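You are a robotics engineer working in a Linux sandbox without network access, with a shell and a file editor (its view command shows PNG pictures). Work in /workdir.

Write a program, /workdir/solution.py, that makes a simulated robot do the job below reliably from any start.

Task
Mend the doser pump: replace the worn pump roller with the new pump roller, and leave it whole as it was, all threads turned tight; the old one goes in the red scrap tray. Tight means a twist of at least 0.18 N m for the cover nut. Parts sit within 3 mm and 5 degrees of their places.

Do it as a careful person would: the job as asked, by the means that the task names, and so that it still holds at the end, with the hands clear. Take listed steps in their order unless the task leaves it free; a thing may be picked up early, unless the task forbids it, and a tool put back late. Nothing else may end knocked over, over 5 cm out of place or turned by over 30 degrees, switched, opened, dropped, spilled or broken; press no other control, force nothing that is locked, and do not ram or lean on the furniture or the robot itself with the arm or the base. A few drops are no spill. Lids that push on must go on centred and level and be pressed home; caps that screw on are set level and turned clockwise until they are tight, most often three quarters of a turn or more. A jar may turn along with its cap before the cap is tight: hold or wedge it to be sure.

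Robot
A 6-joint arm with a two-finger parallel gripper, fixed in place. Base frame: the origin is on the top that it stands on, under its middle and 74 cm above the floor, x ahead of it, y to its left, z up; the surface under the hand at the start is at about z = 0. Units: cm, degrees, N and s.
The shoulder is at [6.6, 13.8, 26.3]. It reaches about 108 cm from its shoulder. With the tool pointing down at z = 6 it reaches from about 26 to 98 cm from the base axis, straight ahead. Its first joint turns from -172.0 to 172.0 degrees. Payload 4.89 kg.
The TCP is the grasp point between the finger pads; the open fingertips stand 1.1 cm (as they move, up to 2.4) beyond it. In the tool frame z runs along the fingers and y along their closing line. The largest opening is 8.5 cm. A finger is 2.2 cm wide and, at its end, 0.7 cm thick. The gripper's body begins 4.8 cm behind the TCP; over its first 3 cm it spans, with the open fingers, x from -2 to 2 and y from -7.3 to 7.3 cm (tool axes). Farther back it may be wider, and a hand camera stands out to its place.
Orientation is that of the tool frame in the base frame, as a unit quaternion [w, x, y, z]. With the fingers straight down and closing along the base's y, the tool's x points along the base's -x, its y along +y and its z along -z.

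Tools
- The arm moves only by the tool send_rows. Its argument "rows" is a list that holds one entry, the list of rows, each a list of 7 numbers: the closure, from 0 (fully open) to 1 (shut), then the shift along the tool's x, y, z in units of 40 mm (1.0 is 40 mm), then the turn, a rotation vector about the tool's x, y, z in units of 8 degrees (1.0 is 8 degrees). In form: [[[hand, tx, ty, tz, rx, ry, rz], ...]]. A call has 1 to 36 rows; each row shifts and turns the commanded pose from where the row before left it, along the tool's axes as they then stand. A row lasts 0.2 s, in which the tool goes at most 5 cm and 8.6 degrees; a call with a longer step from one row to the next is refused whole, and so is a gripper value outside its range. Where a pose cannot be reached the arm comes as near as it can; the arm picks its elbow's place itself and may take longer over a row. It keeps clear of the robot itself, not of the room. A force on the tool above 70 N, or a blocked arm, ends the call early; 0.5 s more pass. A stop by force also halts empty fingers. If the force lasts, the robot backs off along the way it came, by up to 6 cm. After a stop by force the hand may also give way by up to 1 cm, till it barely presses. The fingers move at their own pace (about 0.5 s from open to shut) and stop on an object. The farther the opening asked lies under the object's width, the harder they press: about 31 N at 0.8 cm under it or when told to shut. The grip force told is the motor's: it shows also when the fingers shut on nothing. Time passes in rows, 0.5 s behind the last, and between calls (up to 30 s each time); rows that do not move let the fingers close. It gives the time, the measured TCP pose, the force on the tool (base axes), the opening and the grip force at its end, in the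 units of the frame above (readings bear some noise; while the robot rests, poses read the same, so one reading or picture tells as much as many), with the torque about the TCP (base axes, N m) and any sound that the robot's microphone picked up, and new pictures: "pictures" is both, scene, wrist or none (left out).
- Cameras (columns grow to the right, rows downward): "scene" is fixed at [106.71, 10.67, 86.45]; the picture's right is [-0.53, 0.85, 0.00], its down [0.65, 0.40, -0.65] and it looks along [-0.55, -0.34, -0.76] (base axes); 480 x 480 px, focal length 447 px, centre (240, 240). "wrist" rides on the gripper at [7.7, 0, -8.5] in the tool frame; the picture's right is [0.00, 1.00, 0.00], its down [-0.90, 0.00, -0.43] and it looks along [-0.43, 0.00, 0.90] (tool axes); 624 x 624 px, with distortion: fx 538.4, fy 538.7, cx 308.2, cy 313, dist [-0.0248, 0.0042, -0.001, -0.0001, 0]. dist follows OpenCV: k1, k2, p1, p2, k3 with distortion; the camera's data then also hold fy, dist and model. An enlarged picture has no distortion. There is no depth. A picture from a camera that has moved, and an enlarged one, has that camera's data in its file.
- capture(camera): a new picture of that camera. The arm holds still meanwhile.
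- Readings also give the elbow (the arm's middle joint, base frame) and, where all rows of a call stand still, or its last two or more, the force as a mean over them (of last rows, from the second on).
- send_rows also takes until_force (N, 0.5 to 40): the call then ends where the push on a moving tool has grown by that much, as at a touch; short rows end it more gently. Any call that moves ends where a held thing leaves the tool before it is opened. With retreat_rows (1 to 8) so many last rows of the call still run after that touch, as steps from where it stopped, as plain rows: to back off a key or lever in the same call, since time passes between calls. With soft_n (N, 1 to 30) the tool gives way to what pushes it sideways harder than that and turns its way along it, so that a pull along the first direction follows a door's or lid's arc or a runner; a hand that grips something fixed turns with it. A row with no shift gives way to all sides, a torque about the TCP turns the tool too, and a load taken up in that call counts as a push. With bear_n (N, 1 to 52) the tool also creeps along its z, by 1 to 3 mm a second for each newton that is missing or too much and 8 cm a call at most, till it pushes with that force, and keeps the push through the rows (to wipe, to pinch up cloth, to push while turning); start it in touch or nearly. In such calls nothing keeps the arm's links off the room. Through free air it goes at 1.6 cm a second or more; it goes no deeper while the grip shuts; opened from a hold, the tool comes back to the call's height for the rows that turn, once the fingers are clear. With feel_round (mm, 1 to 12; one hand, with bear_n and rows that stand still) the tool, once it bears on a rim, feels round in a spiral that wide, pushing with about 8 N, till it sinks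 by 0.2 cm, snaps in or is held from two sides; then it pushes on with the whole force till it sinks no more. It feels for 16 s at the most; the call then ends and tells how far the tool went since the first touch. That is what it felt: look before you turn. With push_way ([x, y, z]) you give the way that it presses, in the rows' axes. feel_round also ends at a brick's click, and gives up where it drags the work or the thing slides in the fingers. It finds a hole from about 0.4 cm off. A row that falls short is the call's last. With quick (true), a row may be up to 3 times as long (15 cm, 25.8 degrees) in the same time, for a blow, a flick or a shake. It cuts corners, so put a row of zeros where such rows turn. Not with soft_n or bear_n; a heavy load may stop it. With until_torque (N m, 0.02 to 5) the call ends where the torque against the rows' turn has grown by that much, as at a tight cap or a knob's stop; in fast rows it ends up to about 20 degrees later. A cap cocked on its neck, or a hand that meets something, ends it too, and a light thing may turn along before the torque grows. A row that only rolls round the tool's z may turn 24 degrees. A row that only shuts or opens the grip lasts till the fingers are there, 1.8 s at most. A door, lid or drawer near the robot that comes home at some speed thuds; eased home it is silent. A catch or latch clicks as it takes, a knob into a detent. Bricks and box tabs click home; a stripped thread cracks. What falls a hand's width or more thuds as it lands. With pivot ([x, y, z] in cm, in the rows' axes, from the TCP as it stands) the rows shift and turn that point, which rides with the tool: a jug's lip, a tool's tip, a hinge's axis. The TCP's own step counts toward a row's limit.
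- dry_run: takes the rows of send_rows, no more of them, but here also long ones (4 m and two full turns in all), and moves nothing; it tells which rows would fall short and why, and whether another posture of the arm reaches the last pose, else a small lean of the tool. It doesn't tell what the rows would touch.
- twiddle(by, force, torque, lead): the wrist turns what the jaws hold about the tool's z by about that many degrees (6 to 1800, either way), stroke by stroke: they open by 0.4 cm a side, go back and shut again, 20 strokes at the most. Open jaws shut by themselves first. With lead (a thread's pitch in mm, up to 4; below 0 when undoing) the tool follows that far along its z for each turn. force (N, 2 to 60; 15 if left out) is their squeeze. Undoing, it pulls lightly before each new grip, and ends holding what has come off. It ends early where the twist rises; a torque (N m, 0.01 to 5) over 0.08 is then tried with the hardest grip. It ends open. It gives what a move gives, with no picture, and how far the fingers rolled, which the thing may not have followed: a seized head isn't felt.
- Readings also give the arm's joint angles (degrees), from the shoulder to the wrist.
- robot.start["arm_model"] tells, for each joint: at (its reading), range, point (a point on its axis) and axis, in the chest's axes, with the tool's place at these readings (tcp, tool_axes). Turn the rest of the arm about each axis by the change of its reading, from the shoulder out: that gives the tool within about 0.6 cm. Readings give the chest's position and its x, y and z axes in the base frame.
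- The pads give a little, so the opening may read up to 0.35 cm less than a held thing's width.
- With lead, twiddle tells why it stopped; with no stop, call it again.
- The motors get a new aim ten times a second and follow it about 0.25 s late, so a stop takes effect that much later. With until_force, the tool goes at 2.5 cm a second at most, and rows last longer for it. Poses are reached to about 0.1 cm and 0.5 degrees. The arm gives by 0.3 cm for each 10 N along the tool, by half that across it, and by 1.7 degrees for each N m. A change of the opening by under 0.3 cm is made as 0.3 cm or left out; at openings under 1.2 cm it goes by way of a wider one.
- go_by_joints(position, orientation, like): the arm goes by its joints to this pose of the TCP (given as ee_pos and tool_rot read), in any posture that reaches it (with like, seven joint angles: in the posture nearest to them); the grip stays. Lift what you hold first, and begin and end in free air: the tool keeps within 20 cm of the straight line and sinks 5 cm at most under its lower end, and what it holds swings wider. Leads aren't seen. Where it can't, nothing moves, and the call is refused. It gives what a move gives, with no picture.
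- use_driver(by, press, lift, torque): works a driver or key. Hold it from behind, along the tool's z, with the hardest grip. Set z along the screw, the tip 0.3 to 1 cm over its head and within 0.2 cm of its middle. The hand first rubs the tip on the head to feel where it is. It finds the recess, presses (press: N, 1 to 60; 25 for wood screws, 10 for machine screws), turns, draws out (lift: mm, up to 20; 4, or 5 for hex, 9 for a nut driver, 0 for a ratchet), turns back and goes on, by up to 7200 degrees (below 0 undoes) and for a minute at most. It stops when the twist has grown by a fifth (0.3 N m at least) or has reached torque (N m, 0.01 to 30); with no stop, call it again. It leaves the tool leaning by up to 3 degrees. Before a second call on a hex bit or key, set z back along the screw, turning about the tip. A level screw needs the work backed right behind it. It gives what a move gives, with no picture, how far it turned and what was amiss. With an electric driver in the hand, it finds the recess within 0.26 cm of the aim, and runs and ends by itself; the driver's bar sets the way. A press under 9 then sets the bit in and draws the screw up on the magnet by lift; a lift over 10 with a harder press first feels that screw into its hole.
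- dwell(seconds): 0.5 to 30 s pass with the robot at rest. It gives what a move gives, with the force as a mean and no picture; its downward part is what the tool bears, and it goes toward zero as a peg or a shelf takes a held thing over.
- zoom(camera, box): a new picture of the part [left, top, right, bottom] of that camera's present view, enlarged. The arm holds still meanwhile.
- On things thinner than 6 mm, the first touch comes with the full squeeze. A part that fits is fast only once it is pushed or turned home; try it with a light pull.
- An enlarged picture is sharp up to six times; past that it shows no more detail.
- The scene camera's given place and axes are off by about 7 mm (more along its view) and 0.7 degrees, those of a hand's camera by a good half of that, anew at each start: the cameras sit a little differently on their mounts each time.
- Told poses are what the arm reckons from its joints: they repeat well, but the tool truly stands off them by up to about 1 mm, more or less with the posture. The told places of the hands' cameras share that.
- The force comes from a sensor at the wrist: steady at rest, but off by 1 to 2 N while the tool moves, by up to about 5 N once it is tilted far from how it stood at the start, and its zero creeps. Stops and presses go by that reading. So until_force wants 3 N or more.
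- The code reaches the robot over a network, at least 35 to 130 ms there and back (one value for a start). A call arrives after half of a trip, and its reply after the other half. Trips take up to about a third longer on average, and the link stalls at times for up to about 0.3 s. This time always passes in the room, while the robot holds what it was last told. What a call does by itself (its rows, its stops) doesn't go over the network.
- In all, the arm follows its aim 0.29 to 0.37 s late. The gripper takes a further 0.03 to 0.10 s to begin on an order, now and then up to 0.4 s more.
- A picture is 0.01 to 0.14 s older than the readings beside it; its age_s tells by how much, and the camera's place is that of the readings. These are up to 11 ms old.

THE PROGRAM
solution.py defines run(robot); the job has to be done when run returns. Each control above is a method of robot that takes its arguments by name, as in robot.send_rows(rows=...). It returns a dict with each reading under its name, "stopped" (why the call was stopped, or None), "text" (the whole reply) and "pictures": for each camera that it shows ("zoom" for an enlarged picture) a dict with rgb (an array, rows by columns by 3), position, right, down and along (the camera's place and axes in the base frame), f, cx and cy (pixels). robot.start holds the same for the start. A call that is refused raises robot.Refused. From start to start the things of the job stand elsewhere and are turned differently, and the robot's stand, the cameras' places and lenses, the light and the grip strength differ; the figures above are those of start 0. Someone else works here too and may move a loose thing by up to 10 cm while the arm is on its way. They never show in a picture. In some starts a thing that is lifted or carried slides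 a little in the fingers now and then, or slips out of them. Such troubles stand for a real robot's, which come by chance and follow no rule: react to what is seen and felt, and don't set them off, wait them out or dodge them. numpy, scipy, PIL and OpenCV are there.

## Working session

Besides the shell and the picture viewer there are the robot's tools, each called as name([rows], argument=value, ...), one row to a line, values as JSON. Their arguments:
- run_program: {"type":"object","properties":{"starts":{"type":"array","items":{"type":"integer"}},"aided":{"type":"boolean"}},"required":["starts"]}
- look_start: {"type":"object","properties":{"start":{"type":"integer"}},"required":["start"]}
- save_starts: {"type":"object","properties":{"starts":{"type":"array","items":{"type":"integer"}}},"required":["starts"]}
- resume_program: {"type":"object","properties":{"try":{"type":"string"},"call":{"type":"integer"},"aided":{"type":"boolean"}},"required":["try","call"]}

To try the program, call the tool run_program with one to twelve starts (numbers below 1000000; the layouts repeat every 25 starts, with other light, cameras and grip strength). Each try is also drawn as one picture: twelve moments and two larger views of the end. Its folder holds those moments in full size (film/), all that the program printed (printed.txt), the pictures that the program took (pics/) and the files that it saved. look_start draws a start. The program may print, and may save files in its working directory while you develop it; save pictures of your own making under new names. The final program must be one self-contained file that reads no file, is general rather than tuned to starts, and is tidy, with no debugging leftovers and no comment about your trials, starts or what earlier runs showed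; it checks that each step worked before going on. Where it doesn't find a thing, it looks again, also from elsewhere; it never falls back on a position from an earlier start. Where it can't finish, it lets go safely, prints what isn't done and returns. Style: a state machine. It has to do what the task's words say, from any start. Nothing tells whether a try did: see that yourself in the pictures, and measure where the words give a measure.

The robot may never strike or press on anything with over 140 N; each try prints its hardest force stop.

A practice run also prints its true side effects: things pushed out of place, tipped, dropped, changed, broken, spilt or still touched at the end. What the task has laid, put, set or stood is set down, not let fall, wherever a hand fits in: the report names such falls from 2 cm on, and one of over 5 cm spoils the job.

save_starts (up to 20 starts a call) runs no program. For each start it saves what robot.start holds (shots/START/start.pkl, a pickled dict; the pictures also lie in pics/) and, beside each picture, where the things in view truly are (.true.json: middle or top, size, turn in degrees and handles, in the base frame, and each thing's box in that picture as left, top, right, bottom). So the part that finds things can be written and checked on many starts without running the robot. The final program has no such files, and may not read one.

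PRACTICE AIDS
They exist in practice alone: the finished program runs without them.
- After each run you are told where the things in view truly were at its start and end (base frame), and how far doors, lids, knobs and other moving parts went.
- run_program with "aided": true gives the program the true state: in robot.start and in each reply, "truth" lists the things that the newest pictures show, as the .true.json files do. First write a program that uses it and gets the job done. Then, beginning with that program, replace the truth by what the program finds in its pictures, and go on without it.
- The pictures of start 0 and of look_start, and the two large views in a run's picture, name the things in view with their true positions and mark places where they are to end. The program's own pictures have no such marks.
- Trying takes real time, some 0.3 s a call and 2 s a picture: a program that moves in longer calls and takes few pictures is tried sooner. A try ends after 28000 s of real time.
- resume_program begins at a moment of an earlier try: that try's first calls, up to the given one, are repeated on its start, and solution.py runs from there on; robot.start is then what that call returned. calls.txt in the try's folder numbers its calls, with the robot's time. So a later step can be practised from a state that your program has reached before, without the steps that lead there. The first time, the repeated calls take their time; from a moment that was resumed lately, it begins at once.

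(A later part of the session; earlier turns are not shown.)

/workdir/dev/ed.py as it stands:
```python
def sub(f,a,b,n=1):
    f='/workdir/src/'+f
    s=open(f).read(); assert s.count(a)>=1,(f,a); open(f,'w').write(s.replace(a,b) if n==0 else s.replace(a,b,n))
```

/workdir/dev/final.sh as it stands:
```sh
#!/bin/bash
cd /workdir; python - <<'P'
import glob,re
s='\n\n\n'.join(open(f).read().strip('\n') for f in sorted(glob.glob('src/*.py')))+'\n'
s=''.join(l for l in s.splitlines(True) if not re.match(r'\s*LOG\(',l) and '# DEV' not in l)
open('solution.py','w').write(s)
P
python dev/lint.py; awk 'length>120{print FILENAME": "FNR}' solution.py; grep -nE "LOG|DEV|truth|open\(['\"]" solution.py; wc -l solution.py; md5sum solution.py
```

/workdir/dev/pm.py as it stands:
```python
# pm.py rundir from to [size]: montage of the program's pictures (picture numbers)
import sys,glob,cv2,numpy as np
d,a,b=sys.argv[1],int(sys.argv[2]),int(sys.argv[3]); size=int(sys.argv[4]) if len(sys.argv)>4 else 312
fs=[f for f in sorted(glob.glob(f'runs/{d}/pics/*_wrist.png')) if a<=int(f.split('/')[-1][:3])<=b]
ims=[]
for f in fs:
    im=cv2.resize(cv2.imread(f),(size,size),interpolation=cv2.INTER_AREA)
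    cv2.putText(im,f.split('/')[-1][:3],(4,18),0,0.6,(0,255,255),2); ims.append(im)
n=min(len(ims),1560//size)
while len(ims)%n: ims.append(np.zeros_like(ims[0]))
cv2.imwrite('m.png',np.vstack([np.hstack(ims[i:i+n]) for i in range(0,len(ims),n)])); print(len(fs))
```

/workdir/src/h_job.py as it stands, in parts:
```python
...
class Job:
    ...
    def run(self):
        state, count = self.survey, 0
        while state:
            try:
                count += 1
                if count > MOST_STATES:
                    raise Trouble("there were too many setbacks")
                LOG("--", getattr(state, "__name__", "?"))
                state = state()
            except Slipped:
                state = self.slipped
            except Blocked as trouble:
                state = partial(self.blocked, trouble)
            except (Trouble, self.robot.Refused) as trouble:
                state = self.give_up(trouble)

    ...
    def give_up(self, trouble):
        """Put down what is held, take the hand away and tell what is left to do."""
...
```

run_program(starts=[300,301,302,303,304,305,306,307,308,309,310,311], aided=false)

```text
start 300: the program ran to its end; ended at 840 s after 394 calls; force stops 0; side effects: none; picture: runs/029_start300/film.png
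truly, at the start (base frame, cm): doser pump middle [53.8, -18.3, 4.8], turned -172.0 degrees; pump roller middle [78.2, -17.8, 2.0], turned 27.0 degrees; pump roller middle [54.3, -21.7, 7.4], turned -172.0 degrees; rotor bridge middle [54.0, -19.3, 9.7], turned -172.0 degrees; pump cover middle [54.0, -19.3, 9.4], turned -172.0 degrees; cover nut middle [60.7, -18.3, 9.6], turned -172.0 degrees; cover nut middle [47.3, -20.3, 9.6], turned -172.0 degrees; worn pump roller middle [53.6, -16.8, 7.4], turned -172.0 degrees; doser scrap tray top [31.5, -23.2, 0.4], turned 164.0 degrees
truly, at the end (base frame, cm): doser pump middle [53.8, -18.1, 4.8], turned -172.0 degrees; pump roller middle [53.6, -16.6, 7.4], turned -41.0 degrees; pump roller middle [54.3, -21.6, 7.4], turned -172.0 degrees; rotor bridge middle [53.9, -19.1, 9.7], turned -172.0 degrees; pump cover middle [54.0, -19.1, 9.4], turned -172.0 degrees; cover nut middle [60.7, -18.2, 9.6], turned -74.0 degrees; cover nut middle [47.2, -20.1, 9.6], turned 94.0 degrees; worn pump roller middle [31.8, -23.1, 1.6], turned -30.0 degrees; doser scrap tray top [31.5, -23.2, 0.4], turned 164.0 degrees; red scrap tray middle [31.5, -23.2, 1.5], turned 164.0 degrees; amber cup middle [35.5, -47.0, 4.6], turned -4.0 degrees; doser pump leaflet middle [73.0, -51.0, 13.3], turned -179.0 degrees
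The pump is mended.
real 1820 retries 0

start 301: the program ran to its end; ended at 872 s after 402 calls; force stops 0; side effects: none; picture: runs/029_start301/film.png
truly, at the start (base frame, cm): doser pump middle [54.6, -30.4, 4.8], turned -170.0 degrees; pump roller middle [52.7, -6.7, 1.2], turned -177.0 degrees; pump roller middle [55.2, -33.9, 7.4], turned -170.0 degrees; rotor bridge middle [54.8, -31.4, 9.7], turned -170.0 degrees; pump cover middle [54.8, -31.4, 9.4], turned -170.0 degrees; cover nut middle [61.5, -30.2, 9.6], turned -170.0 degrees; cover nut middle [48.1, -32.6, 9.6], turned -170.0 degrees; worn pump roller middle [54.3, -29.0, 7.4], turned -170.0 degrees; doser scrap tray top [28.4, -23.8, 0.4], turned 158.0 degrees; amber cup middle [35.5, -47.0, 4.6], turned -4.0 degrees; red scrap tray middle [28.4, -23.8, 1.5], turned 158.0 degrees; doser pump leaflet middle [77.3, -53.1, 13.3], turned -177.0 degrees
truly, at the end (base frame, cm): doser pump middle [54.5, -30.5, 4.8], turned -170.0 degrees; pump roller middle [54.2, -29.0, 7.4], turned -138.0 degrees; pump roller middle [55.1, -33.9, 7.4], turned -170.0 degrees; rotor bridge middle [54.6, -31.5, 9.7], turned -170.0 degrees; pump cover middle [54.7, -31.5, 9.4], turned -170.0 degrees; cover nut middle [61.4, -30.3, 9.6], turned 117.0 degrees; cover nut middle [48.0, -32.6, 9.6], turned -135.0 degrees; worn pump roller middle [28.5, -24.0, 1.6], turned -45.0 degrees; doser scrap tray top [28.4, -23.8, 0.4], turned 158.0 degrees; amber cup middle [35.5, -47.0, 4.6], turned -4.0 degrees; doser pump leaflet middle [77.3, -53.1, 13.3], turned -177.0 degrees; red scrap tray middle [28.4, -23.8, 1.5], turned 158.0 degrees; yellow parts board middle [83.4, -26.4, 1.1],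 turned 172.0 degrees
Setback: the rotor bridge was not where it had been seen.
The pump is mended.
real 1843 retries 1

start 302: the program ran to its end; ended at 866 s after 398 calls; force stops 0; side effects: none; picture: runs/029_start302/film.png
truly, at the start (base frame, cm): doser pump middle [55.5, -31.5, 4.8], turned 178.0 degrees; pump roller middle [60.4, -3.3, 1.2], turned 141.0 degrees; pump roller middle [55.4, -35.0, 7.4], turned 178.0 degrees; rotor bridge middle [55.5, -32.5, 9.7], turned 178.0 degrees; pump cover middle [55.5, -32.5, 9.4], turned 178.0 degrees; cover nut middle [62.3, -32.8, 9.6], turned 178.0 degrees; cover nut middle [48.7, -32.3, 9.6], turned 178.0 degrees; worn pump roller middle [55.6, -30.0, 7.4], turned 178.0 degrees; doser scrap tray top [30.7, -21.2, 0.4], turned 32.0 degrees; amber cup middle [35.5, -47.0, 4.6], turned -4.0 degrees; red scrap tray middle [30.7, -21.2, 1.5], turned 32.0 degrees; doser pump leaflet middle [76.2, -52.9, 13.3], turned -177.0 degrees
truly, at the end (base frame, cm): doser pump middle [55.5, -31.5, 4.8], turned 178.0 degrees; pump roller middle [55.5, -30.0, 7.4], turned 155.0 degrees; pump roller middle [55.4, -35.0, 7.4], turned 178.0 degrees; rotor bridge middle [55.5, -32.5, 9.7], turned 178.0 degrees; pump cover middle [55.4, -32.5, 9.4], turned 178.0 degrees; cover nut middle [62.3, -32.7, 9.6], turned 92.0 degrees; cover nut middle [48.7, -32.2, 9.6], turned -60.0 degrees; worn pump roller middle [30.8, -21.3, 1.6], turned -90.0 degrees; doser scrap tray top [30.7, -21.2, 0.4], turned 32.0 degrees; amber cup middle [35.5, -47.0, 4.6], turned -4.0 degrees; doser pump leaflet middle [76.2, -52.9, 13.3], turned -177.0 degrees; red scrap tray middle [30.7, -21.2, 1.5], turned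 32.0 degrees
The pump is mended.
real 1807 retries 0

start 303: the program ran to its end; ended at 870 s after 407 calls; force stops 0; side effects: none; picture: runs/029_start303/film.png
truly, at the start (base frame, cm): doser pump middle [37.9, 3.1, 4.8], turned -82.0 degrees; pump roller middle [25.1, 22.7, 2.0], turned -127.0 degrees; pump roller middle [41.4, 3.5, 7.4], turned -82.0 degrees; rotor bridge middle [38.9, 3.2, 9.7], turned -82.0 degrees; pump cover middle [38.9, 3.2, 9.4], turned -82.0 degrees; cover nut middle [38.0, 9.9, 9.6], turned -82.0 degrees; cover nut middle [39.8, -3.6, 9.6], turned -82.0 degrees; worn pump roller middle [36.4, 2.9, 7.4], turned -82.0 degrees; doser scrap tray top [56.0, -26.8, 0.4], turned -77.0 degrees; red scrap tray middle [56.0, -26.8, 1.5], turned -77.0 degrees; amber cup middle [68.2, -1.7, 4.6], turned 131.0 degrees
truly, at the end (base frame, cm): doser pump middle [37.8, 3.1, 4.8], turned -82.0 degrees; pump roller middle [36.3, 2.9, 7.4], turned -162.0 degrees; pump roller middle [41.3, 3.6, 7.4], turned -82.0 degrees; rotor bridge middle [38.8, 3.3, 9.7], turned -82.0 degrees; pump cover middle [38.8, 3.3, 9.4], turned -82.0 degrees; cover nut middle [37.8, 10.0, 9.6], turned 53.0 degrees; cover nut middle [39.8, -3.5, 9.6], turned -100.0 degrees; worn pump roller middle [56.1, -26.8, 1.6], turned 165.0 degrees; doser scrap tray top [56.0, -26.8, 0.4], turned -77.0 degrees; doser pump leaflet middle [45.9, 29.4, 13.3], turned -44.0 degrees; amber cup middle [68.2, -1.7, 4.6], turned 131.0 degrees; yellow parts board middle [16.3, 18.7, 1.1], turned -50.0 degrees
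The pump is mended.
real 1836 retries 0

start 304: the program ran to its end; ended at 994 s after 481 calls; force stops 0; side effects: none; picture: runs/029_start304/film.png
truly, at the start (base frame, cm): doser pump middle [54.1, -14.1, 4.8], turned -101.0 degrees; pump roller middle [66.3, -28.0, 1.2], turned 81.0 degrees; pump roller middle [57.5, -14.8, 7.4], turned -101.0 degrees; rotor bridge middle [55.0, -14.3, 9.7], turned -101.0 degrees; pump cover middle [55.0, -14.3, 9.4], turned -101.0 degrees; cover nut middle [56.4, -7.6, 9.6], turned -101.0 degrees; cover nut middle [53.7, -20.9, 9.6], turned -101.0 degrees; worn pump roller middle [52.6, -13.8, 7.4], turned -101.0 degrees; doser scrap tray top [31.2, -21.9, 0.4], turned 172.0 degrees; red scrap tray middle [31.2, -21.9, 1.5], turned 172.0 degrees; amber cup middle [35.5, -47.0, 4.6], turned -4.0 degrees; yellow parts board middle [83.3, -20.6, 1.1], turned -175.0 degrees; doser pump leaflet middle [74.7, -53.5, 13.3], turned 175.0 degrees
truly, at the end (base frame, cm): doser pump middle [53.9, -14.1, 4.8], turned -101.0 degrees; pump roller middle [52.5, -13.8, 7.4], turned 56.0 degrees; pump roller middle [57.4, -14.7, 7.4], turned -101.0 degrees; rotor bridge middle [55.0, -14.3, 9.7], turned -101.0 degrees; pump cover middle [55.0, -14.3, 9.4], turned -101.0 degrees; cover nut middle [56.2, -7.6, 9.6], turned 130.0 degrees; cover nut middle [53.6, -20.9, 9.6], turned 67.0 degrees; worn pump roller middle [31.3, -21.9, 1.6], turned 131.0 degrees; doser scrap tray top [31.2, -21.9, 0.4], turned 172.0 degrees; red scrap tray middle [31.2, -21.9, 1.5], turned 172.0 degrees; yellow parts board middle [83.3, -20.6, 1.1], turned -175.0 degrees
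Setback: the cover nut 1 slipped from the fingers.
Setback: the cover nut 1 slipped from the fingers.
Setback: the cover nut 1 had to be stood up.
Setback: the cover was not where it had been seen.
The pump is mended.
real 1954 retries 4

start 305: the program ran to its end; ended at 879 s after 395 calls; force stops 0; side effects: none; picture: runs/029_start305/film.png
truly, at the start (base frame, cm): doser pump middle [58.1, -13.0, 4.8], turned 176.0 degrees; pump roller middle [55.1, -28.3, 1.2], turned 47.0 degrees; pump roller middle [57.8, -16.5, 7.4], turned 176.0 degrees; rotor bridge middle [58.0, -14.0, 9.7], turned 176.0 degrees; pump cover middle [58.0, -14.0, 9.4], turned 176.0 degrees; cover nut middle [64.8, -14.4, 9.6], turned 176.0 degrees; cover nut middle [51.2, -13.5, 9.6], turned 176.0 degrees; worn pump roller middle [58.2, -11.5, 7.4], turned 176.0 degrees; doser scrap tray top [31.4, -23.7, 0.4], turned 89.0 degrees; amber cup middle [35.5, -47.0, 4.6], turned -4.0 degrees; red scrap tray middle [31.4, -23.7, 1.5], turned 89.0 degrees; glass cloth middle [-0.1, -34.0, 2.4], its own corners [[8.4, -28.8, 1.3], [4.0, -41.6, 0.1], [-2.1, -34.6, 5.8], [-8.5, -20.9, 0.2]], 25% lying open
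truly, at the end (base frame, cm): doser pump middle [57.9, -12.9, 4.8], turned 175.0 degrees; pump roller middle [58.0, -11.5, 7.4], turned 88.0 degrees; pump roller middle [57.6, -16.4, 7.4], turned 175.0 degrees; rotor bridge middle [57.8, -14.0, 9.7], turned 175.0 degrees; pump cover middle [57.9, -14.0, 9.4], turned 175.0 degrees; cover nut middle [64.6, -14.5, 9.6], turned 67.0 degrees; cover nut middle [51.0, -13.4, 9.6], turned -125.0 degrees; worn pump roller middle [31.6, -23.7, 1.6], turned -90.0 degrees; doser scrap tray top [31.4, -23.7, 0.4], turned 89.0 degrees; yellow parts board middle [84.4, -20.7, 1.1], turned 173.0 degrees; red scrap tray middle [31.4, -23.7, 1.5], turned 89.0 degrees; doser pump leaflet middle [72.2, -48.6, 13.3], turned -177.0 degrees
The pump is mended.
real 1785 retries 0

start 306: the program ran to its end; ended at 881 s after 394 calls; force stops 0; side effects: none; picture: runs/029_start306/film.png
truly, at the start (base frame, cm): doser pump middle [44.6, -5.0, 4.8], turned -82.0 degrees; pump roller middle [35.3, 13.3, 2.0], turned 95.0 degrees; pump roller middle [48.0, -4.5, 7.4], turned -82.0 degrees; rotor bridge middle [45.6, -4.9, 9.7], turned -82.0 degrees; pump cover middle [45.6, -4.9, 9.4], turned -82.0 degrees; cover nut middle [44.6, 1.9, 9.6], turned -82.0 degrees; cover nut middle [46.5, -11.6, 9.6], turned -82.0 degrees; worn pump roller middle [43.1, -5.2, 7.4], turned -82.0 degrees; doser scrap tray top [61.3, -32.2, 0.4], turned 142.0 degrees; red scrap tray middle [61.3, -32.2, 1.5], turned 142.0 degrees
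truly, at the end (base frame, cm): doser pump middle [44.5, -4.9, 4.8], turned -81.0 degrees; pump roller middle [43.0, -5.1, 7.4], turned 133.0 degrees; pump roller middle [47.9, -4.4, 7.4], turned -81.0 degrees; rotor bridge middle [45.4, -4.8, 9.7], turned -81.0 degrees; pump cover middle [45.5, -4.7, 9.4], turned -81.0 degrees; cover nut middle [44.4, 2.0, 9.6], turned 179.0 degrees; cover nut middle [46.5, -11.5, 9.6], turned 19.0 degrees; worn pump roller middle [61.1, -32.3, 1.6], turned 166.0 degrees; doser scrap tray top [61.3, -32.2, 0.4], turned 142.0 degrees; doser pump leaflet middle [52.3, 24.1, 13.3], turned -46.0 degrees; amber cup middle [75.3, -8.8, 4.6], turned 131.0 degrees; yellow parts board middle [24.7, 13.1, 1.1], turned -34.0 degrees
The pump is mended.
real 1854 retries 0

start 307: the program ran to its end; ended at 884 s after 402 calls; force stops 0; side effects: none; picture: runs/029_start307/film.png
truly, at the start (base frame, cm): doser pump middle [60.2, -21.9, 4.8], turned -158.0 degrees; pump roller middle [64.9, -36.6, 1.2], turned 178.0 degrees; pump roller middle [61.5, -25.2, 7.4], turned -158.0 degrees; rotor bridge middle [60.6, -22.8, 9.7], turned -158.0 degrees; pump cover middle [60.6, -22.8, 9.4], turned -158.0 degrees; cover nut middle [66.9, -20.3, 9.6], turned -158.0 degrees; cover nut middle [54.3, -25.4, 9.6], turned -158.0 degrees; worn pump roller middle [59.7, -20.5, 7.4], turned -158.0 degrees; doser scrap tray top [29.5, -23.9, 0.4], turned -162.0 degrees
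truly, at the end (base frame, cm): doser pump middle [60.1, -21.8, 4.8], turned -159.0 degrees; pump roller middle [59.6, -20.4, 7.4], turned -161.0 degrees; pump roller middle [61.4, -25.1, 7.4], turned -159.0 degrees; rotor bridge middle [60.5, -22.8, 9.7], turned -159.0 degrees; pump cover middle [60.5, -22.8, 9.4], turned -159.0 degrees; cover nut middle [66.8, -20.3, 9.6], turned 41.0 degrees; cover nut middle [54.2, -25.3, 9.6], turned -164.0 degrees; worn pump roller middle [29.4, -23.9, 1.6], turned -45.0 degrees; doser scrap tray top [29.5, -23.9, 0.4], turned -162.0 degrees; doser pump leaflet middle [71.8, -54.9, 13.3], turned 180.0 degrees; yellow parts board middle [86.8, -23.7, 1.1], turned -164.0 degrees
Setback: the new roller was not where it had been seen.
The pump is mended.
real 1864 retries 1

start 308: the program ran to its end; ended at 939 s after 424 calls; force stops 0; side effects: none; picture: runs/029_start308/film.png
truly, at the start (base frame, cm): doser pump middle [44.6, -10.6, 4.8], turned -83.0 degrees; pump roller middle [43.2, 6.9, 1.2], turned 50.0 degrees; pump roller middle [48.1, -10.2, 7.4], turned -83.0 degrees; rotor bridge middle [45.6, -10.4, 9.7], turned -83.0 degrees; pump cover middle [45.6, -10.4, 9.4], turned -83.0 degrees; cover nut middle [44.8, -3.7, 9.6], turned -83.0 degrees; cover nut middle [46.4, -17.2, 9.6], turned -83.0 degrees; worn pump roller middle [43.1, -10.7, 7.4], turned -83.0 degrees; doser scrap tray top [63.8, -35.7, 0.4], turned -14.0 degrees
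truly, at the end (base frame, cm): doser pump middle [44.5, -10.5, 4.8], turned -83.0 degrees; pump roller middle [43.0, -10.7, 7.4], turned 15.0 degrees; pump roller middle [47.9, -10.1, 7.4], turned -83.0 degrees; rotor bridge middle [45.5, -10.4, 9.7], turned -83.0 degrees; pump cover middle [45.5, -10.4, 9.4], turned -84.0 degrees; cover nut middle [44.6, -3.7, 9.6], turned -160.0 degrees; cover nut middle [46.3, -17.2, 9.6], turned -15.0 degrees; worn pump roller middle [63.8, -35.8, 1.6], turned 118.0 degrees; doser scrap tray top [63.8, -35.7, 0.4], turned -14.0 degrees; doser pump leaflet middle [54.4, 21.2, 13.3], turned -45.0 degrees; amber cup middle [75.3, -8.8, 4.6], turned 131.0 degrees; yellow parts board middle [28.3, 8.2, 1.1], turned -40.0 degrees
Setback: the new roller had to be stood up.
The pump is mended.
real 1993 retries 1

start 309: the program ran to its end; ended at 841 s after 397 calls; force stops 0; side effects: none; picture: runs/029_start309/film.png
truly, at the start (base frame, cm): doser pump middle [40.8, -15.2, 4.8], turned -79.0 degrees; pump roller middle [48.7, -1.8, 1.2], turned 21.0 degrees; pump roller middle [44.3, -14.5, 7.4], turned -79.0 degrees; rotor bridge middle [41.8, -15.0, 9.7], turned -79.0 degrees; pump cover middle [41.8, -15.0, 9.4], turned -79.0 degrees; cover nut middle [40.5, -8.3, 9.6], turned -79.0 degrees; cover nut middle [43.1, -21.7, 9.6], turned -79.0 degrees; worn pump roller middle [39.4, -15.4, 7.4], turned -79.0 degrees; doser scrap tray top [62.1, -30.4, 0.4], turned -46.0 degrees; red scrap tray middle [62.1, -30.4, 1.5], turned -46.0 degrees; amber cup middle [71.8, -5.3, 4.6], turned 131.0 degrees
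truly, at the end (base frame, cm): doser pump middle [40.7, -15.1, 4.8], turned -79.0 degrees; pump roller middle [39.3, -15.4, 7.4], turned -57.0 degrees; pump roller middle [44.1, -14.4, 7.4], turned -79.0 degrees; rotor bridge middle [41.7, -14.9, 9.7], turned -78.0 degrees; pump cover middle [41.7, -14.8, 9.4], turned -79.0 degrees; cover nut middle [40.3, -8.3, 9.6], turned -175.0 degrees; cover nut middle [43.0, -21.6, 9.6], turned 0.0 degrees; worn pump roller middle [62.1, -30.4, 1.6], turned 165.0 degrees; doser scrap tray top [62.1, -30.4, 0.4], turned -46.0 degrees; red scrap tray middle [62.1, -30.4, 1.5], turned -46.0 degrees; amber cup middle [71.8, -5.3, 4.6], turned 131.0 degrees
The pump is mended.
real 1847 retries 0

start 310: the program ran to its end; ended at 872 s after 396 calls; force stops 0; side effects: none; picture: runs/029_start310/film.png
truly, at the start (base frame, cm): doser pump middle [53.6, -5.1, 4.8], turned -180.0 degrees; pump roller middle [71.4, -30.8, 2.0], turned -151.0 degrees; pump roller middle [53.6, -8.6, 7.4], turned -180.0 degrees; rotor bridge middle [53.6, -6.1, 9.7], turned -180.0 degrees; pump cover middle [53.6, -6.1, 9.4], turned -180.0 degrees; cover nut middle [60.4, -6.1, 9.6], turned -180.0 degrees; cover nut middle [46.8, -6.2, 9.6], turned -180.0 degrees; worn pump roller middle [53.6, -3.6, 7.4], turned -180.0 degrees; doser scrap tray top [29.3, -23.3, 0.4], turned -148.0 degrees; red scrap tray middle [29.3, -23.3, 1.5], turned -148.0 degrees
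truly, at the end (base frame, cm): doser pump middle [53.6, -5.2, 4.8], turned 180.0 degrees; pump roller middle [53.6, -3.7, 7.4], turned -67.0 degrees; pump roller middle [53.6, -8.7, 7.4], turned 179.0 degrees; rotor bridge middle [53.6, -6.2, 9.7], turned 180.0 degrees; pump cover middle [53.6, -6.2, 9.4], turned 180.0 degrees; cover nut middle [60.4, -6.2, 9.6], turned 94.0 degrees; cover nut middle [46.8, -6.2, 9.6], turned -96.0 degrees; worn pump roller middle [29.2, -23.3, 1.6], turned -45.0 degrees; doser scrap tray top [29.3, -23.3, 0.4], turned -148.0 degrees; red scrap tray middle [29.3, -23.3, 1.5], turned -148.0 degrees
The pump is mended.
real 1872 retries 0

start 311: the program ran to its end; ended at 904 s after 397 calls; force stops 0; side effects: none; picture: runs/029_start311/film.png
truly, at the start (base frame, cm): doser pump middle [48.4, -5.5, 4.8], turned -27.0 degrees; pump roller middle [33.5, 3.7, 1.2], turned 2.0 degrees; pump roller middle [50.0, -2.4, 7.4], turned -27.0 degrees; rotor bridge middle [48.9, -4.6, 9.7], turned -27.0 degrees; pump cover middle [48.9, -4.6, 9.4], turned -27.0 degrees; cover nut middle [42.8, -1.5, 9.6], turned -27.0 degrees; cover nut middle [54.9, -7.7, 9.6], turned -27.0 degrees; worn pump roller middle [47.8, -6.8, 7.4], turned -27.0 degrees; doser scrap tray top [57.9, -30.5, 0.4], turned -73.0 degrees; amber cup middle [71.8, -5.3, 4.6], turned 131.0 degrees; red scrap tray middle [57.9, -30.5, 1.5], turned -73.0 degrees; doser pump leaflet middle [48.9, 25.2, 13.3], turned -45.0 degrees
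truly, at the end (base frame, cm): doser pump middle [48.3, -5.5, 4.8], turned -27.0 degrees; pump roller middle [47.6, -6.8, 7.4], turned 48.0 degrees; pump roller middle [49.9, -2.4, 7.4], turned -27.0 degrees; rotor bridge middle [48.8, -4.6, 9.7], turned -27.0 degrees; pump cover middle [48.9, -4.6, 9.4], turned -27.0 degrees; cover nut middle [42.7, -1.5, 9.6], turned -117.0 degrees; cover nut middle [54.8, -7.7, 9.6], turned 71.0 degrees; worn pump roller middle [58.0, -30.5, 1.6], turned 165.0 degrees; doser scrap tray top [57.9, -30.5, 0.4], turned -73.0 degrees; amber cup middle [71.8, -5.3, 4.6], turned 131.0 degrees; doser pump leaflet middle [48.9, 25.2, 13.3], turned -45.0 degrees; red scrap tray middle [57.9, -30.5, 1.5], turned -73.0 degrees
The pump is mended.
real 1897 retries 0
```

```bash
cd /workdir && python - <<'P'
import sys
sys.path.insert(0,'dev')
from ed import sub
sub('h_job.py','''            except (Trouble, self.robot.Refused) as trouble:
                state = self.give_up(trouble)''','''            except (Trouble, ValueError, cv2.error, self.robot.Refused) as trouble:
                state = self.give_up(trouble)''')
P
bash dev/final.sh; python -c "import solution"; grep -n "#" solution.py | grep -v -- "----" | cut -c1-150; grep -n "print(" solution.py | cut -c1-150
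```

```text
undefined in move {'stride'}
attributes set, never read: set()
1681 solution.py
20ccf67ea6809c608a6856ccb8bf463a  solution.py
183:    radius: float       # of its footprint
184:    width: float        # where it is gripped
185:    bite: float         # how far the fingertips reach below its top
186:    waist: float        # where along its bore it is gripped when it lies
187:    across: float       # the hand's yaw in the part's frame, for a grip on the pump
189:    rests: list         # ways to lie: tilt, and the height of its middle
190:    leans: range        # tilts to try when it is propped on something
191:    hangs: list         # ways to be caught short of its seat: tilt, shift the way it leans, and lift
192:    clarity: float = 1  # how well its edges show
195:# The pump's frame lies on the table under the rotor, x towards a stud, the hoses at -y.
653:NEAR_REACH, FAR_REACH = 32.0, 82.0   # from the first joint's axis, with the tool pointing down
654:LEFTMOST = 50.0                      # farther left, the folded arm's elbow meets the robot's stand
813:LEAN_LOW, LEAN_HIGH = -36.0, 56.0    # the hand's leans that bring a lying part upright
814:STANDING = 35.0                      # tilt up to which a part is taken from its top
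815:SEEN, SURE = 0.5, 0.7                # support at which a thing counts as seen, and as seen beyond doubt
817:# Level discs that wrap the hand: place in the tool's frame, radius, and how far it hangs below that.
829:    seat: tuple            # its place in the pump's frame
830:    where: str = "pump"    # pump, hand, loose or tray
831:    pose: Pose = None      # where it was last seen or put
832:    spot: Pose = None      # where it waits while the pump is open
833:    flip: float = 0.0      # 180 if the hand took it off the pump from the other side
835:    balked: tuple = ()     # yaws at which the hand met something on its way down to it
836:    missed: tuple = ()     # places at which a close look did not find it
1062:ASKEW = 7.0               # tilt in the fingers up to which a part is put on the pump
1063:SNUG, TIGHT = 0.12, 0.32  # twist that ends the running down, and the final twist
1064:TRIES = 14                # setbacks that are put up with for each part
1112:        print(f"Setback: the {self.part.name} {reason}.")
1646:        print(f"Setback: {trouble}.")
1663:        print("The pump is mended." if whole else "All steps are done, but the pump does not look as it should.")
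1667:        print(f"Not finished: {trouble}.")
1669:            print(f"Not done: {part.name}, to go {dict(loose='aside', tray='in the tray', pump='on the pump')[goal]}.")
```

run_program(starts=[4024,5111,6237,7318,8445,9553,10666,11772,12804,13908,15039,16150], aided=false)

```text
start 4024: the program ran to its end; ended at 869 s after 396 calls; force stops 0; side effects: none; picture: runs/030_start4024/film.png
truly, at the start (base frame, cm): doser pump middle [46.3, -11.3, 4.8], turned -36.0 degrees; pump roller middle [37.9, 1.5, 1.2], turned -135.0 degrees; pump roller middle [48.4, -8.4, 7.4], turned -36.0 degrees; rotor bridge middle [46.9, -10.5, 9.7], turned -36.0 degrees; pump cover middle [46.9, -10.5, 9.4], turned -36.0 degrees; cover nut middle [41.5, -6.4, 9.6], turned -36.0 degrees; cover nut middle [52.4, -14.5, 9.6], turned -36.0 degrees; worn pump roller middle [45.5, -12.5, 7.4], turned -36.0 degrees; doser scrap tray top [57.3, -28.4, 0.4], turned -53.0 degrees; amber cup middle [71.8, -5.3, 4.6], turned 131.0 degrees; doser pump leaflet middle [48.3, 27.6, 13.3], turned -47.0 degrees; yellow parts board middle [23.1, 14.9, 1.1], turned -60.0 degrees; red scrap tray middle [57.3, -28.4, 1.5], turned -53.0 degrees
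truly, at the end (base frame, cm): doser pump middle [46.2, -11.3, 4.8], turned -36.0 degrees; pump roller middle [45.4, -12.5, 7.4], turned 161.0 degrees; pump roller middle [48.3, -8.4, 7.4], turned -36.0 degrees; rotor bridge middle [46.8, -10.5, 9.7], turned -36.0 degrees; pump cover middle [46.8, -10.5, 9.4], turned -36.0 degrees; cover nut middle [41.3, -6.4, 9.6], turned -100.0 degrees; cover nut middle [52.3, -14.4, 9.6], turned 65.0 degrees; worn pump roller middle [57.4, -28.2, 1.6], turned 106.0 degrees; doser scrap tray top [57.3, -28.4, 0.4], turned -53.0 degrees; amber cup middle [71.8, -5.3, 4.6], turned 131.0 degrees; red scrap tray middle [57.3, -28.4, 1.5], turned -53.0 degrees
The pump is mended.

start 5111: the program ran to its end; ended at 905 s after 405 calls; force stops 0; side effects: none; picture: runs/030_start5111/film.png
truly, at the start (base frame, cm): doser pump middle [48.4, -5.5, 4.8], turned -27.0 degrees; pump roller middle [33.5, 3.7, 1.2], turned 2.0 degrees; pump roller middle [50.0, -2.4, 7.4], turned -27.0 degrees; rotor bridge middle [48.9, -4.6, 9.7], turned -27.0 degrees; pump cover middle [48.9, -4.6, 9.4], turned -27.0 degrees; cover nut middle [42.8, -1.5, 9.6], turned -27.0 degrees; cover nut middle [54.9, -7.7, 9.6], turned -27.0 degrees; worn pump roller middle [47.8, -6.8, 7.4], turned -27.0 degrees; doser scrap tray top [57.9, -30.5, 0.4], turned -73.0 degrees; doser pump leaflet middle [48.9, 25.2, 13.3], turned -45.0 degrees; amber cup middle [71.8, -5.3, 4.6], turned 131.0 degrees; red scrap tray middle [57.9, -30.5, 1.5], turned -73.0 degrees
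truly, at the end (base frame, cm): doser pump middle [48.3, -5.4, 4.8], turned -27.0 degrees; pump roller middle [47.6, -6.7, 7.4], turned -7.0 degrees; pump roller middle [49.9, -2.3, 7.4], turned -27.0 degrees; rotor bridge middle [48.8, -4.5, 9.7], turned -27.0 degrees; pump cover middle [48.8, -4.5, 9.4], turned -27.0 degrees; cover nut middle [42.7, -1.4, 9.6], turned -61.0 degrees; cover nut middle [54.8, -7.6, 9.6], turned 49.0 degrees; worn pump roller middle [58.2, -30.4, 1.6], turned 105.0 degrees; doser scrap tray top [57.9, -30.5, 0.4], turned -73.0 degrees; amber cup middle [71.8, -5.3, 4.6], turned 131.0 degrees; doser pump leaflet middle [48.9, 25.2, 13.3], turned -45.0 degrees; red scrap tray middle [57.9, -30.5, 1.5], turned -73.0 degrees
Setback: the new roller was not where it had been seen.
The pump is mended.

start 6237: the program ran to its end; ended at 986 s after 444 calls; force stops 0; side effects: none; picture: runs/030_start6237/film.png
truly, at the start (base frame, cm): doser pump middle [41.9, -16.5, 4.8], turned -68.0 degrees; pump roller middle [32.1, -3.2, 1.2], turned -136.0 degrees; pump roller middle [45.2, -15.1, 7.4], turned -68.0 degrees; rotor bridge middle [42.8, -16.1, 9.7], turned -68.0 degrees; pump cover middle [42.8, -16.1, 9.4], turned -68.0 degrees; cover nut middle [40.3, -9.8, 9.6], turned -68.0 degrees; cover nut middle [45.4, -22.4, 9.6], turned -68.0 degrees; worn pump roller middle [40.5, -17.0, 7.4], turned -68.0 degrees; doser scrap tray top [63.5, -28.8, 0.4], turned -19.0 degrees
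truly, at the end (base frame, cm): doser pump middle [41.7, -16.4, 4.8], turned -67.0 degrees; pump roller middle [40.3, -17.0, 7.4], turned 164.0 degrees; pump roller middle [44.9, -15.0, 7.4], turned -67.0 degrees; rotor bridge middle [42.6, -16.0, 9.7], turned -67.0 degrees; pump cover middle [42.6, -16.0, 9.4], turned -67.0 degrees; cover nut middle [40.0, -9.8, 9.6], turned -162.0 degrees; cover nut middle [45.3, -22.3, 9.6], turned -68.0 degrees; worn pump roller middle [63.5, -29.1, 1.6], turned 166.0 degrees; doser scrap tray top [63.5, -28.8, 0.4], turned -19.0 degrees; red scrap tray middle [63.5, -28.8, 1.5], turned -19.0 degrees; amber cup middle [71.8, -5.3, 4.6], turned 131.0 degrees
Setback: the cover nut 2 slipped from the fingers.
Setback: the new roller is not square in the fingers and has to be taken afresh.
The pump is mended.

start 7318: the program ran to its end; ended at 945 s after 449 calls; force stops 0; side effects: none; picture: runs/030_start7318/film.png
truly, at the start (base frame, cm): doser pump middle [49.0, -8.9, 4.8], turned -90.0 degrees; pump roller middle [28.6, -14.6, 1.2], turned 138.0 degrees; pump roller middle [52.5, -8.9, 7.4], turned -90.0 degrees; rotor bridge middle [50.0, -8.9, 9.7], turned -90.0 degrees; pump cover middle [50.0, -8.9, 9.4], turned -90.0 degrees; cover nut middle [50.0, -2.1, 9.6], turned -90.0 degrees; cover nut middle [50.0, -15.7, 9.6], turned -90.0 degrees; worn pump roller middle [47.5, -8.9, 7.4], turned -90.0 degrees; doser scrap tray top [64.1, -34.5, 0.4], turned -31.0 degrees; red scrap tray middle [64.1, -34.5, 1.5], turned -31.0 degrees; amber cup middle [75.3, -8.8, 4.6], turned 131.0 degrees
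truly, at the end (base frame, cm): doser pump middle [48.7, -8.9, 4.8], turned -90.0 degrees; pump roller middle [47.2, -8.9, 7.4], turned 113.0 degrees; pump roller middle [52.2, -8.8, 7.4], turned -90.0 degrees; rotor bridge middle [49.7, -8.8, 9.7], turned -89.0 degrees; pump cover middle [49.7, -8.9, 9.4], turned -90.0 degrees; cover nut middle [49.7, -2.1, 9.6], turned -36.0 degrees; cover nut middle [49.7, -15.7, 9.6], turned -32.0 degrees; worn pump roller middle [63.9, -34.6, 1.6], turned 158.0 degrees; doser scrap tray top [64.1, -34.5, 0.4], turned -31.0 degrees; doser pump leaflet middle [55.7, 19.8, 13.3], turned -43.0 degrees; amber cup middle [75.3, -8.8, 4.6], turned 131.0 degrees; red scrap tray middle [64.1, -34.5, 1.5], turned -31.0 degrees
Setback: the cover slipped from the fingers.
Setback: the new roller is not square in the fingers and has to be taken afresh.
Setback: the rotor bridge was not where it had been seen.
The pump is mended.

start 8445: the program ran to its end; ended at 225 s after 100 calls; force stops 0; side effects: none; picture: runs/030_start8445/film.png
truly, at the start (base frame, cm): doser pump middle [43.3, -2.9, 4.8], turned 10.0 degrees; pump roller middle [28.3, -10.0, 1.2], turned 39.0 degrees; pump roller middle [42.7, 0.5, 7.4], turned 10.0 degrees; rotor bridge middle [43.2, -1.9, 9.7], turned 10.0 degrees; pump cover middle [43.2, -1.9, 9.4], turned 10.0 degrees; cover nut middle [36.5, -3.1, 9.6], turned 10.0 degrees; cover nut middle [49.9, -0.8, 9.6], turned 10.0 degrees; worn pump roller middle [43.6, -4.4, 7.4], turned 10.0 degrees; doser scrap tray top [59.2, -27.9, 0.4], turned -45.0 degrees; red scrap tray middle [59.2, -27.9, 1.5], turned -45.0 degrees; amber cup middle [71.8, -5.3, 4.6], turned 131.0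 degrees
truly, at the end (base frame, cm): doser pump middle [43.3, -2.9, 4.8], turned 10.0 degrees; pump roller middle [28.3, -10.0, 1.2], turned 39.0 degrees; pump roller middle [42.7, 0.5, 7.4], turned 10.0 degrees; rotor bridge middle [43.2, -1.9, 9.7], turned 10.0 degrees; pump cover middle [43.2, -1.9, 9.4], turned 10.0 degrees; cover nut middle [36.5, -3.1, 9.6], turned 10.0 degrees; cover nut middle [49.9, -0.8, 9.6], turned 10.0 degrees; worn pump roller middle [43.6, -4.4, 7.4], turned 10.0 degrees; doser scrap tray top [59.2, -27.9, 0.4], turned -45.0 degrees; doser pump leaflet middle [47.9, 28.2, 13.3], turned -44.0 degrees
Not finished: the pump was not found.
Not done: cover nut 1, to go aside.
Not done: cover nut 2, to go aside.
Not done: cover, to go aside.
Not done: rotor bridge, to go aside.
Not done: worn roller, to go in the tray.
Not done: new roller, to go on the pump.
Not done: rotor bridge, to go on the pump.
Not done: cover, to go on the pump.
Not done: cover nut 1, to go on the pump.
Not done: cover nut 2, to go on the pump.

start 9553: the program ran to its end; ended at 870 s after 393 calls; force stops 0; side effects: none; picture: runs/030_start9553/film.png
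truly, at the start (base frame, cm): doser pump middle [37.9, 3.0, 4.8], turned -82.0 degrees; pump roller middle [25.2, 22.7, 2.0], turned -127.0 degrees; pump roller middle [41.4, 3.5, 7.4], turned -82.0 degrees; rotor bridge middle [38.9, 3.2, 9.7], turned -82.0 degrees; pump cover middle [38.9, 3.2, 9.4], turned -82.0 degrees; cover nut middle [38.0, 9.9, 9.6], turned -82.0 degrees; cover nut middle [39.8, -3.6, 9.6], turned -82.0 degrees; worn pump roller middle [36.4, 2.8, 7.4], turned -82.0 degrees; doser scrap tray top [56.0, -26.9, 0.4], turned -77.0 degrees; doser pump leaflet middle [45.9, 29.4, 13.3], turned -44.0 degrees; yellow parts board middle [16.3, 18.7, 1.1], turned -50.0 degrees; amber cup middle [68.2, -1.8, 4.6], turned 131.0 degrees
truly, at the end (base frame, cm): doser pump middle [37.7, 3.1, 4.8], turned -83.0 degrees; pump roller middle [36.2, 2.9, 7.4], turned -150.0 degrees; pump roller middle [41.2, 3.5, 7.4], turned -83.0 degrees; rotor bridge middle [38.7, 3.2, 9.7], turned -83.0 degrees; pump cover middle [38.7, 3.2, 9.4], turned -83.0 degrees; cover nut middle [37.9, 9.9, 9.6], turned -132.0 degrees; cover nut middle [39.6, -3.6, 9.6], turned 29.0 degrees; worn pump roller middle [56.2, -27.1, 1.6], turned 165.0 degrees; doser scrap tray top [56.0, -26.9, 0.4], turned -77.0 degrees; doser pump leaflet middle [45.9, 29.4, 13.3], turned -44.0 degrees; amber cup middle [68.2, -1.8, 4.6], turned 131.0 degrees; yellow parts board middle [16.3, 18.7, 1.1], turned -50.0 degrees
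The pump is mended.

start 10666: the program ran to its end; ended at 1048 s after 464 calls; force stops 0; side effects: none; picture: runs/030_start10666/film.png
truly, at the start (base frame, cm): doser pump middle [33.7, -12.1, 4.8], turned -66.0 degrees; pump roller middle [42.1, 5.0, 1.2], turned 174.0 degrees; pump roller middle [36.9, -10.7, 7.4], turned -66.0 degrees; rotor bridge middle [34.6, -11.7, 9.7], turned -66.0 degrees; pump cover middle [34.6, -11.7, 9.4], turned -66.0 degrees; cover nut middle [31.9, -5.5, 9.6], turned -66.0 degrees; cover nut middle [37.4, -17.9, 9.6], turned -66.0 degrees; worn pump roller middle [32.4, -12.7, 7.4], turned -66.0 degrees; doser scrap tray top [58.8, -24.4, 0.4], turned -28.0 degrees; doser pump leaflet middle [45.6, 29.5, 13.3], turned -38.0 degrees; amber cup middle [71.8, -5.3, 4.6], turned 131.0 degrees; yellow parts board middle [23.1, 16.0, 1.1], turned -44.0 degrees
truly, at the end (base frame, cm): doser pump middle [33.7, -12.1, 4.8], turned -66.0 degrees; pump roller middle [32.3, -12.7, 7.4], turned 108.0 degrees; pump roller middle [36.9, -10.7, 7.4], turned -65.0 degrees; rotor bridge middle [34.5, -11.7, 9.7], turned -66.0 degrees; pump cover middle [34.6, -11.7, 9.4], turned -66.0 degrees; cover nut middle [31.8, -5.5, 9.6], turned -162.0 degrees; cover nut middle [37.4, -17.9, 9.6], turned -1.0 degrees; worn pump roller middle [58.7, -24.3, 1.6], turned 104.0 degrees; doser scrap tray top [58.8, -24.4, 0.4], turned -28.0 degrees; red scrap tray middle [58.8, -24.4, 1.5], turned -28.0 degrees
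The pump is mended.

start 11772: the program ran to its end; ended at 847 s after 395 calls; force stops 0; side effects: none; picture: runs/030_start11772/film.png
truly, at the start (base frame, cm): doser pump middle [59.2, -17.2, 4.8], turned -164.0 degrees; pump roller middle [77.3, -34.4, 2.0], turned -94.0 degrees; pump roller middle [60.2, -20.6, 7.4], turned -164.0 degrees; rotor bridge middle [59.5, -18.2, 9.7], turned -164.0 degrees; pump cover middle [59.5, -18.2, 9.4], turned -164.0 degrees; cover nut middle [66.0, -16.3, 9.6], turned -164.0 degrees; cover nut middle [53.0, -20.1, 9.6], turned -164.0 degrees; worn pump roller middle [58.8, -15.8, 7.4], turned -164.0 degrees; doser scrap tray top [30.2, -22.8, 0.4], turned 160.0 degrees
truly, at the end (base frame, cm): doser pump middle [59.2, -17.2, 4.8], turned -164.0 degrees; pump roller middle [58.8, -15.7, 7.4], turned 29.0 degrees; pump roller middle [60.2, -20.6, 7.4], turned -164.0 degrees; rotor bridge middle [59.5, -18.2, 9.7], turned -164.0 degrees; pump cover middle [59.4, -18.2, 9.4], turned -164.0 degrees; cover nut middle [66.0, -16.3, 9.6], turned 116.0 degrees; cover nut middle [52.9, -20.1, 9.6], turned -75.0 degrees; worn pump roller middle [30.4, -23.0, 1.6], turned -30.0 degrees; doser scrap tray top [30.2, -22.8, 0.4], turned 160.0 degrees; yellow parts board middle [86.8, -25.5, 1.1], turned 174.0 degrees; red scrap tray middle [30.2, -22.8, 1.5], turned 160.0 degrees
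The pump is mended.

start 12804: the program ran to its end; ended at 864 s after 397 calls; force stops 0; side effects: none; picture: runs/030_start12804/film.png
truly, at the start (base frame, cm): doser pump middle [54.1, -14.1, 4.8], turned -101.0 degrees; pump roller middle [66.3, -28.0, 1.2], turned 81.0 degrees; pump roller middle [57.5, -14.8, 7.4], turned -101.0 degrees; rotor bridge middle [55.0, -14.3, 9.7], turned -101.0 degrees; pump cover middle [55.0, -14.3, 9.4], turned -101.0 degrees; cover nut middle [56.4, -7.6, 9.6], turned -101.0 degrees; cover nut middle [53.7, -20.9, 9.6], turned -101.0 degrees; worn pump roller middle [52.6, -13.8, 7.4], turned -101.0 degrees; doser scrap tray top [31.2, -21.9, 0.4], turned 172.0 degrees
truly, at the end (base frame, cm): doser pump middle [54.0, -14.1, 4.8], turned -102.0 degrees; pump roller middle [52.6, -13.8, 7.4], turned 65.0 degrees; pump roller middle [57.4, -14.8, 7.4], turned -102.0 degrees; rotor bridge middle [55.0, -14.3, 9.7], turned -102.0 degrees; pump cover middle [55.0, -14.3, 9.4], turned -101.0 degrees; cover nut middle [56.3, -7.6, 9.6], turned 156.0 degrees; cover nut middle [53.6, -20.9, 9.6], turned -60.0 degrees; worn pump roller middle [31.4, -22.0, 1.6], turned 150.0 degrees; doser scrap tray top [31.2, -21.9, 0.4], turned 172.0 degrees; red scrap tray middle [31.2, -21.9, 1.5], turned 172.0 degrees; yellow parts board middle [83.3, -20.6, 1.1], turned -175.0 degrees
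The pump is mended.

start 13908: the program ran to its end; ended at 983 s after 504 calls; force stops 0; side effects: none; picture: runs/030_start13908/film.png
truly, at the start (base frame, cm): doser pump middle [44.6, -10.6, 4.8], turned -83.0 degrees; pump roller middle [43.2, 6.9, 1.2], turned 50.0 degrees; pump roller middle [48.1, -10.2, 7.4], turned -83.0 degrees; rotor bridge middle [45.6, -10.4, 9.7], turned -83.0 degrees; pump cover middle [45.6, -10.4, 9.4], turned -83.0 degrees; cover nut middle [44.8, -3.7, 9.6], turned -83.0 degrees; cover nut middle [46.4, -17.2, 9.6], turned -83.0 degrees; worn pump roller middle [43.1, -10.7, 7.4], turned -83.0 degrees; doser scrap tray top [63.8, -35.7, 0.4], turned -14.0 degrees; doser pump leaflet middle [54.4, 21.2, 13.3], turned -45.0 degrees; amber cup middle [75.3, -8.8, 4.6], turned 131.0 degrees; yellow parts board middle [28.3, 8.2, 1.1], turned -40.0 degrees
truly, at the end (base frame, cm): doser pump middle [44.5, -10.5, 4.8], turned -82.0 degrees; pump roller middle [43.0, -10.7, 7.4], turned 76.0 degrees; pump roller middle [48.0, -10.0, 7.4], turned -82.0 degrees; rotor bridge middle [45.4, -10.3, 9.7], turned -82.0 degrees; pump cover middle [45.5, -10.3, 9.4], turned -82.0 degrees; cover nut middle [44.5, -3.6, 9.6], turned 31.0 degrees; cover nut middle [46.5, -17.1, 9.6], turned -16.0 degrees; worn pump roller middle [63.9, -35.8, 1.6], turned 105.0 degrees; doser scrap tray top [63.8, -35.7, 0.4], turned -14.0 degrees; doser pump leaflet middle [54.4, 21.2, 13.3], turned -45.0 degrees; amber cup middle [75.3, -8.8, 4.6], turned 131.0 degrees; yellow parts board middle [28.3, 8.2, 1.1], turned -40.0 degrees
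Setback: the new roller had to be stood up.
Setback: the cover was not where it had been seen.
The pump is mended.

start 15039: the program ran to its end; ended at 830 s after 396 calls; force stops 0; side effects: none; picture: runs/030_start15039/film.png
truly, at the start (base frame, cm): doser pump middle [47.9, -11.0, 4.8], turned -30.0 degrees; pump roller middle [34.6, 19.1, 2.0], turned 2.0 degrees; pump roller middle [49.6, -8.0, 7.4], turned -30.0 degrees; rotor bridge middle [48.4, -10.2, 9.7], turned -30.0 degrees; pump cover middle [48.4, -10.2, 9.4], turned -30.0 degrees; cover nut middle [42.5, -6.7, 9.6], turned -30.0 degrees; cover nut middle [54.2, -13.6, 9.6], turned -30.0 degrees; worn pump roller middle [47.1, -12.3, 7.4], turned -30.0 degrees; doser scrap tray top [61.8, -28.0, 0.4], turned -24.0 degrees; amber cup middle [71.8, -5.3, 4.6], turned 131.0 degrees; doser pump leaflet middle [50.1, 27.1, 13.3], turned -44.0 degrees
truly, at the end (base frame, cm): doser pump middle [47.7, -11.0, 4.8], turned -30.0 degrees; pump roller middle [47.0, -12.3, 7.4], turned -45.0 degrees; pump roller middle [49.5, -7.9, 7.4], turned -30.0 degrees; rotor bridge middle [48.2, -10.1, 9.7], turned -30.0 degrees; pump cover middle [48.3, -10.1, 9.4], turned -30.0 degrees; cover nut middle [42.3, -6.7, 9.6], turned -139.0 degrees; cover nut middle [54.1, -13.5, 9.6], turned 56.0 degrees; worn pump roller middle [61.7, -28.3, 1.6], turned 165.0 degrees; doser scrap tray top [61.8, -28.0, 0.4], turned -24.0 degrees; amber cup middle [71.8, -5.3, 4.6], turned 131.0 degrees; red scrap tray middle [61.8, -28.0, 1.5], turned -24.0 degrees; doser pump leaflet middle [50.1, 27.1, 13.3], turned -44.0 degrees
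The pump is mended.

start 16150: the program ran to its end; ended at 876 s after 396 calls; force stops 0; side effects: none; picture: runs/030_start16150/film.png
truly, at the start (base frame, cm): doser pump middle [53.8, -18.3, 4.8], turned -172.0 degrees; pump roller middle [78.2, -17.8, 2.0], turned 27.0 degrees; pump roller middle [54.3, -21.7, 7.4], turned -172.0 degrees; rotor bridge middle [54.0, -19.3, 9.7], turned -172.0 degrees; pump cover middle [54.0, -19.3, 9.4], turned -172.0 degrees; cover nut middle [60.7, -18.3, 9.6], turned -172.0 degrees; cover nut middle [47.3, -20.3, 9.6], turned -172.0 degrees; worn pump roller middle [53.6, -16.8, 7.4], turned -172.0 degrees; doser scrap tray top [31.5, -23.2, 0.4], turned 164.0 degrees; amber cup middle [35.5, -47.0, 4.6], turned -4.0 degrees; red scrap tray middle [31.5, -23.2, 1.5], turned 164.0 degrees; glass cloth middle [-0.1, -34.0, 2.4], its own corners [[8.4, -28.8, 1.3], [4.0, -41.6, 0.1], [-2.1, -34.6, 5.8], [-8.5, -20.9, 0.2]], 25% lying open
truly, at the end (base frame, cm): doser pump middle [53.9, -18.2, 4.8], turned -173.0 degrees; pump roller middle [53.7, -16.7, 7.4], turned -41.0 degrees; pump roller middle [54.3, -21.7, 7.4], turned -173.0 degrees; rotor bridge middle [54.0, -19.2, 9.7], turned -173.0 degrees; pump cover middle [54.0, -19.2, 9.4], turned -173.0 degrees; cover nut middle [60.7, -18.4, 9.6], turned -85.0 degrees; cover nut middle [47.2, -20.1, 9.6], turned -104.0 degrees; worn pump roller middle [31.6, -23.4, 1.6], turned -30.0 degrees; doser scrap tray top [31.5, -23.2, 0.4], turned 164.0 degrees; red scrap tray middle [31.5, -23.2, 1.5], turned 164.0 degrees; amber cup middle [35.5, -47.0, 4.6], turned -4.0 degrees; doser pump leaflet middle [73.0, -51.0, 13.3], turned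 -179.0 degrees
The pump is mended.
```

```bash
cd /workdir && md5sum solution.py && cp solution.py dev/solution_run030.py && ls runs/030_start8445/pics | grep png | tr '\n' ' '; echo; python dev/pm.py 030_start8445 0 34 312; ls runs/030_start10666/pics | grep png | head -50 | tr '\n' ' '
```

```text
20ccf67ea6809c608a6856ccb8bf463a  solution.py
000_scene.png 000_wrist.png 002_scene.png 005_wrist.png 007_wrist.png 010_wrist.png 012_wrist.png 015_wrist.png 017_wrist.png 020_wrist.png 022_wrist.png 025_wrist.png 027_wrist.png 030_wrist.png 032_wrist.png 035_wrist.png 037_wrist.png 040_wrist.png 042_wrist.png 045_wrist.png 047_wrist.png 050_wrist.png 052_wrist.png 055_wrist.png 057_wrist.png 060_wrist.png 062_wrist.png 065_wrist.png 067_wrist.png 070_wrist.png 072_wrist.png 075_wrist.png 077_wrist.png 080_wrist.png 082_wrist.png 085_wrist.png 087_wrist.png 089_wrist.png 092_wrist.png 094_wrist.png 096_wrist.png 099_wrist.png 101_wrist.png 104_wrist.png 106_wrist.png 109_wrist.png 111_wrist.png 113_wrist.png 116_wrist.png 118_wrist.png 120_wrist.png 
13
000_scene.png 000_wrist.png 002_scene.png 005_wrist.png 007_wrist.png 010_wrist.png 012_wrist.png 015_wrist.png 017_wrist.png 020_wrist.png 023_wrist.png 025_wrist.png 028_wrist.png 031_wrist.png 033_wrist.png 036_wrist.png 038_wrist.png 041_wrist.png 043_wrist.png 046_wrist.png 048_wrist.png 051_wrist.png 054_wrist.png 056_wrist.png 059_wrist.png 061_wrist.png 064_wrist.png 066_wrist.png 069_wrist.png 071_wrist.png 074_wrist.png 076_wrist.png 079_wrist.png 081_wrist.png 084_wrist.png 086_wrist.png 089_wrist.png 091_wrist.png 093_wrist.png 096_wrist.png 098_wrist.png 101_wrist.png 103_wrist.png 106_wrist.png 108_wrist.png 111_wrist.png 162_wrist.png 165_wrist.png 172_wrist.png 176_wrist.png 
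```

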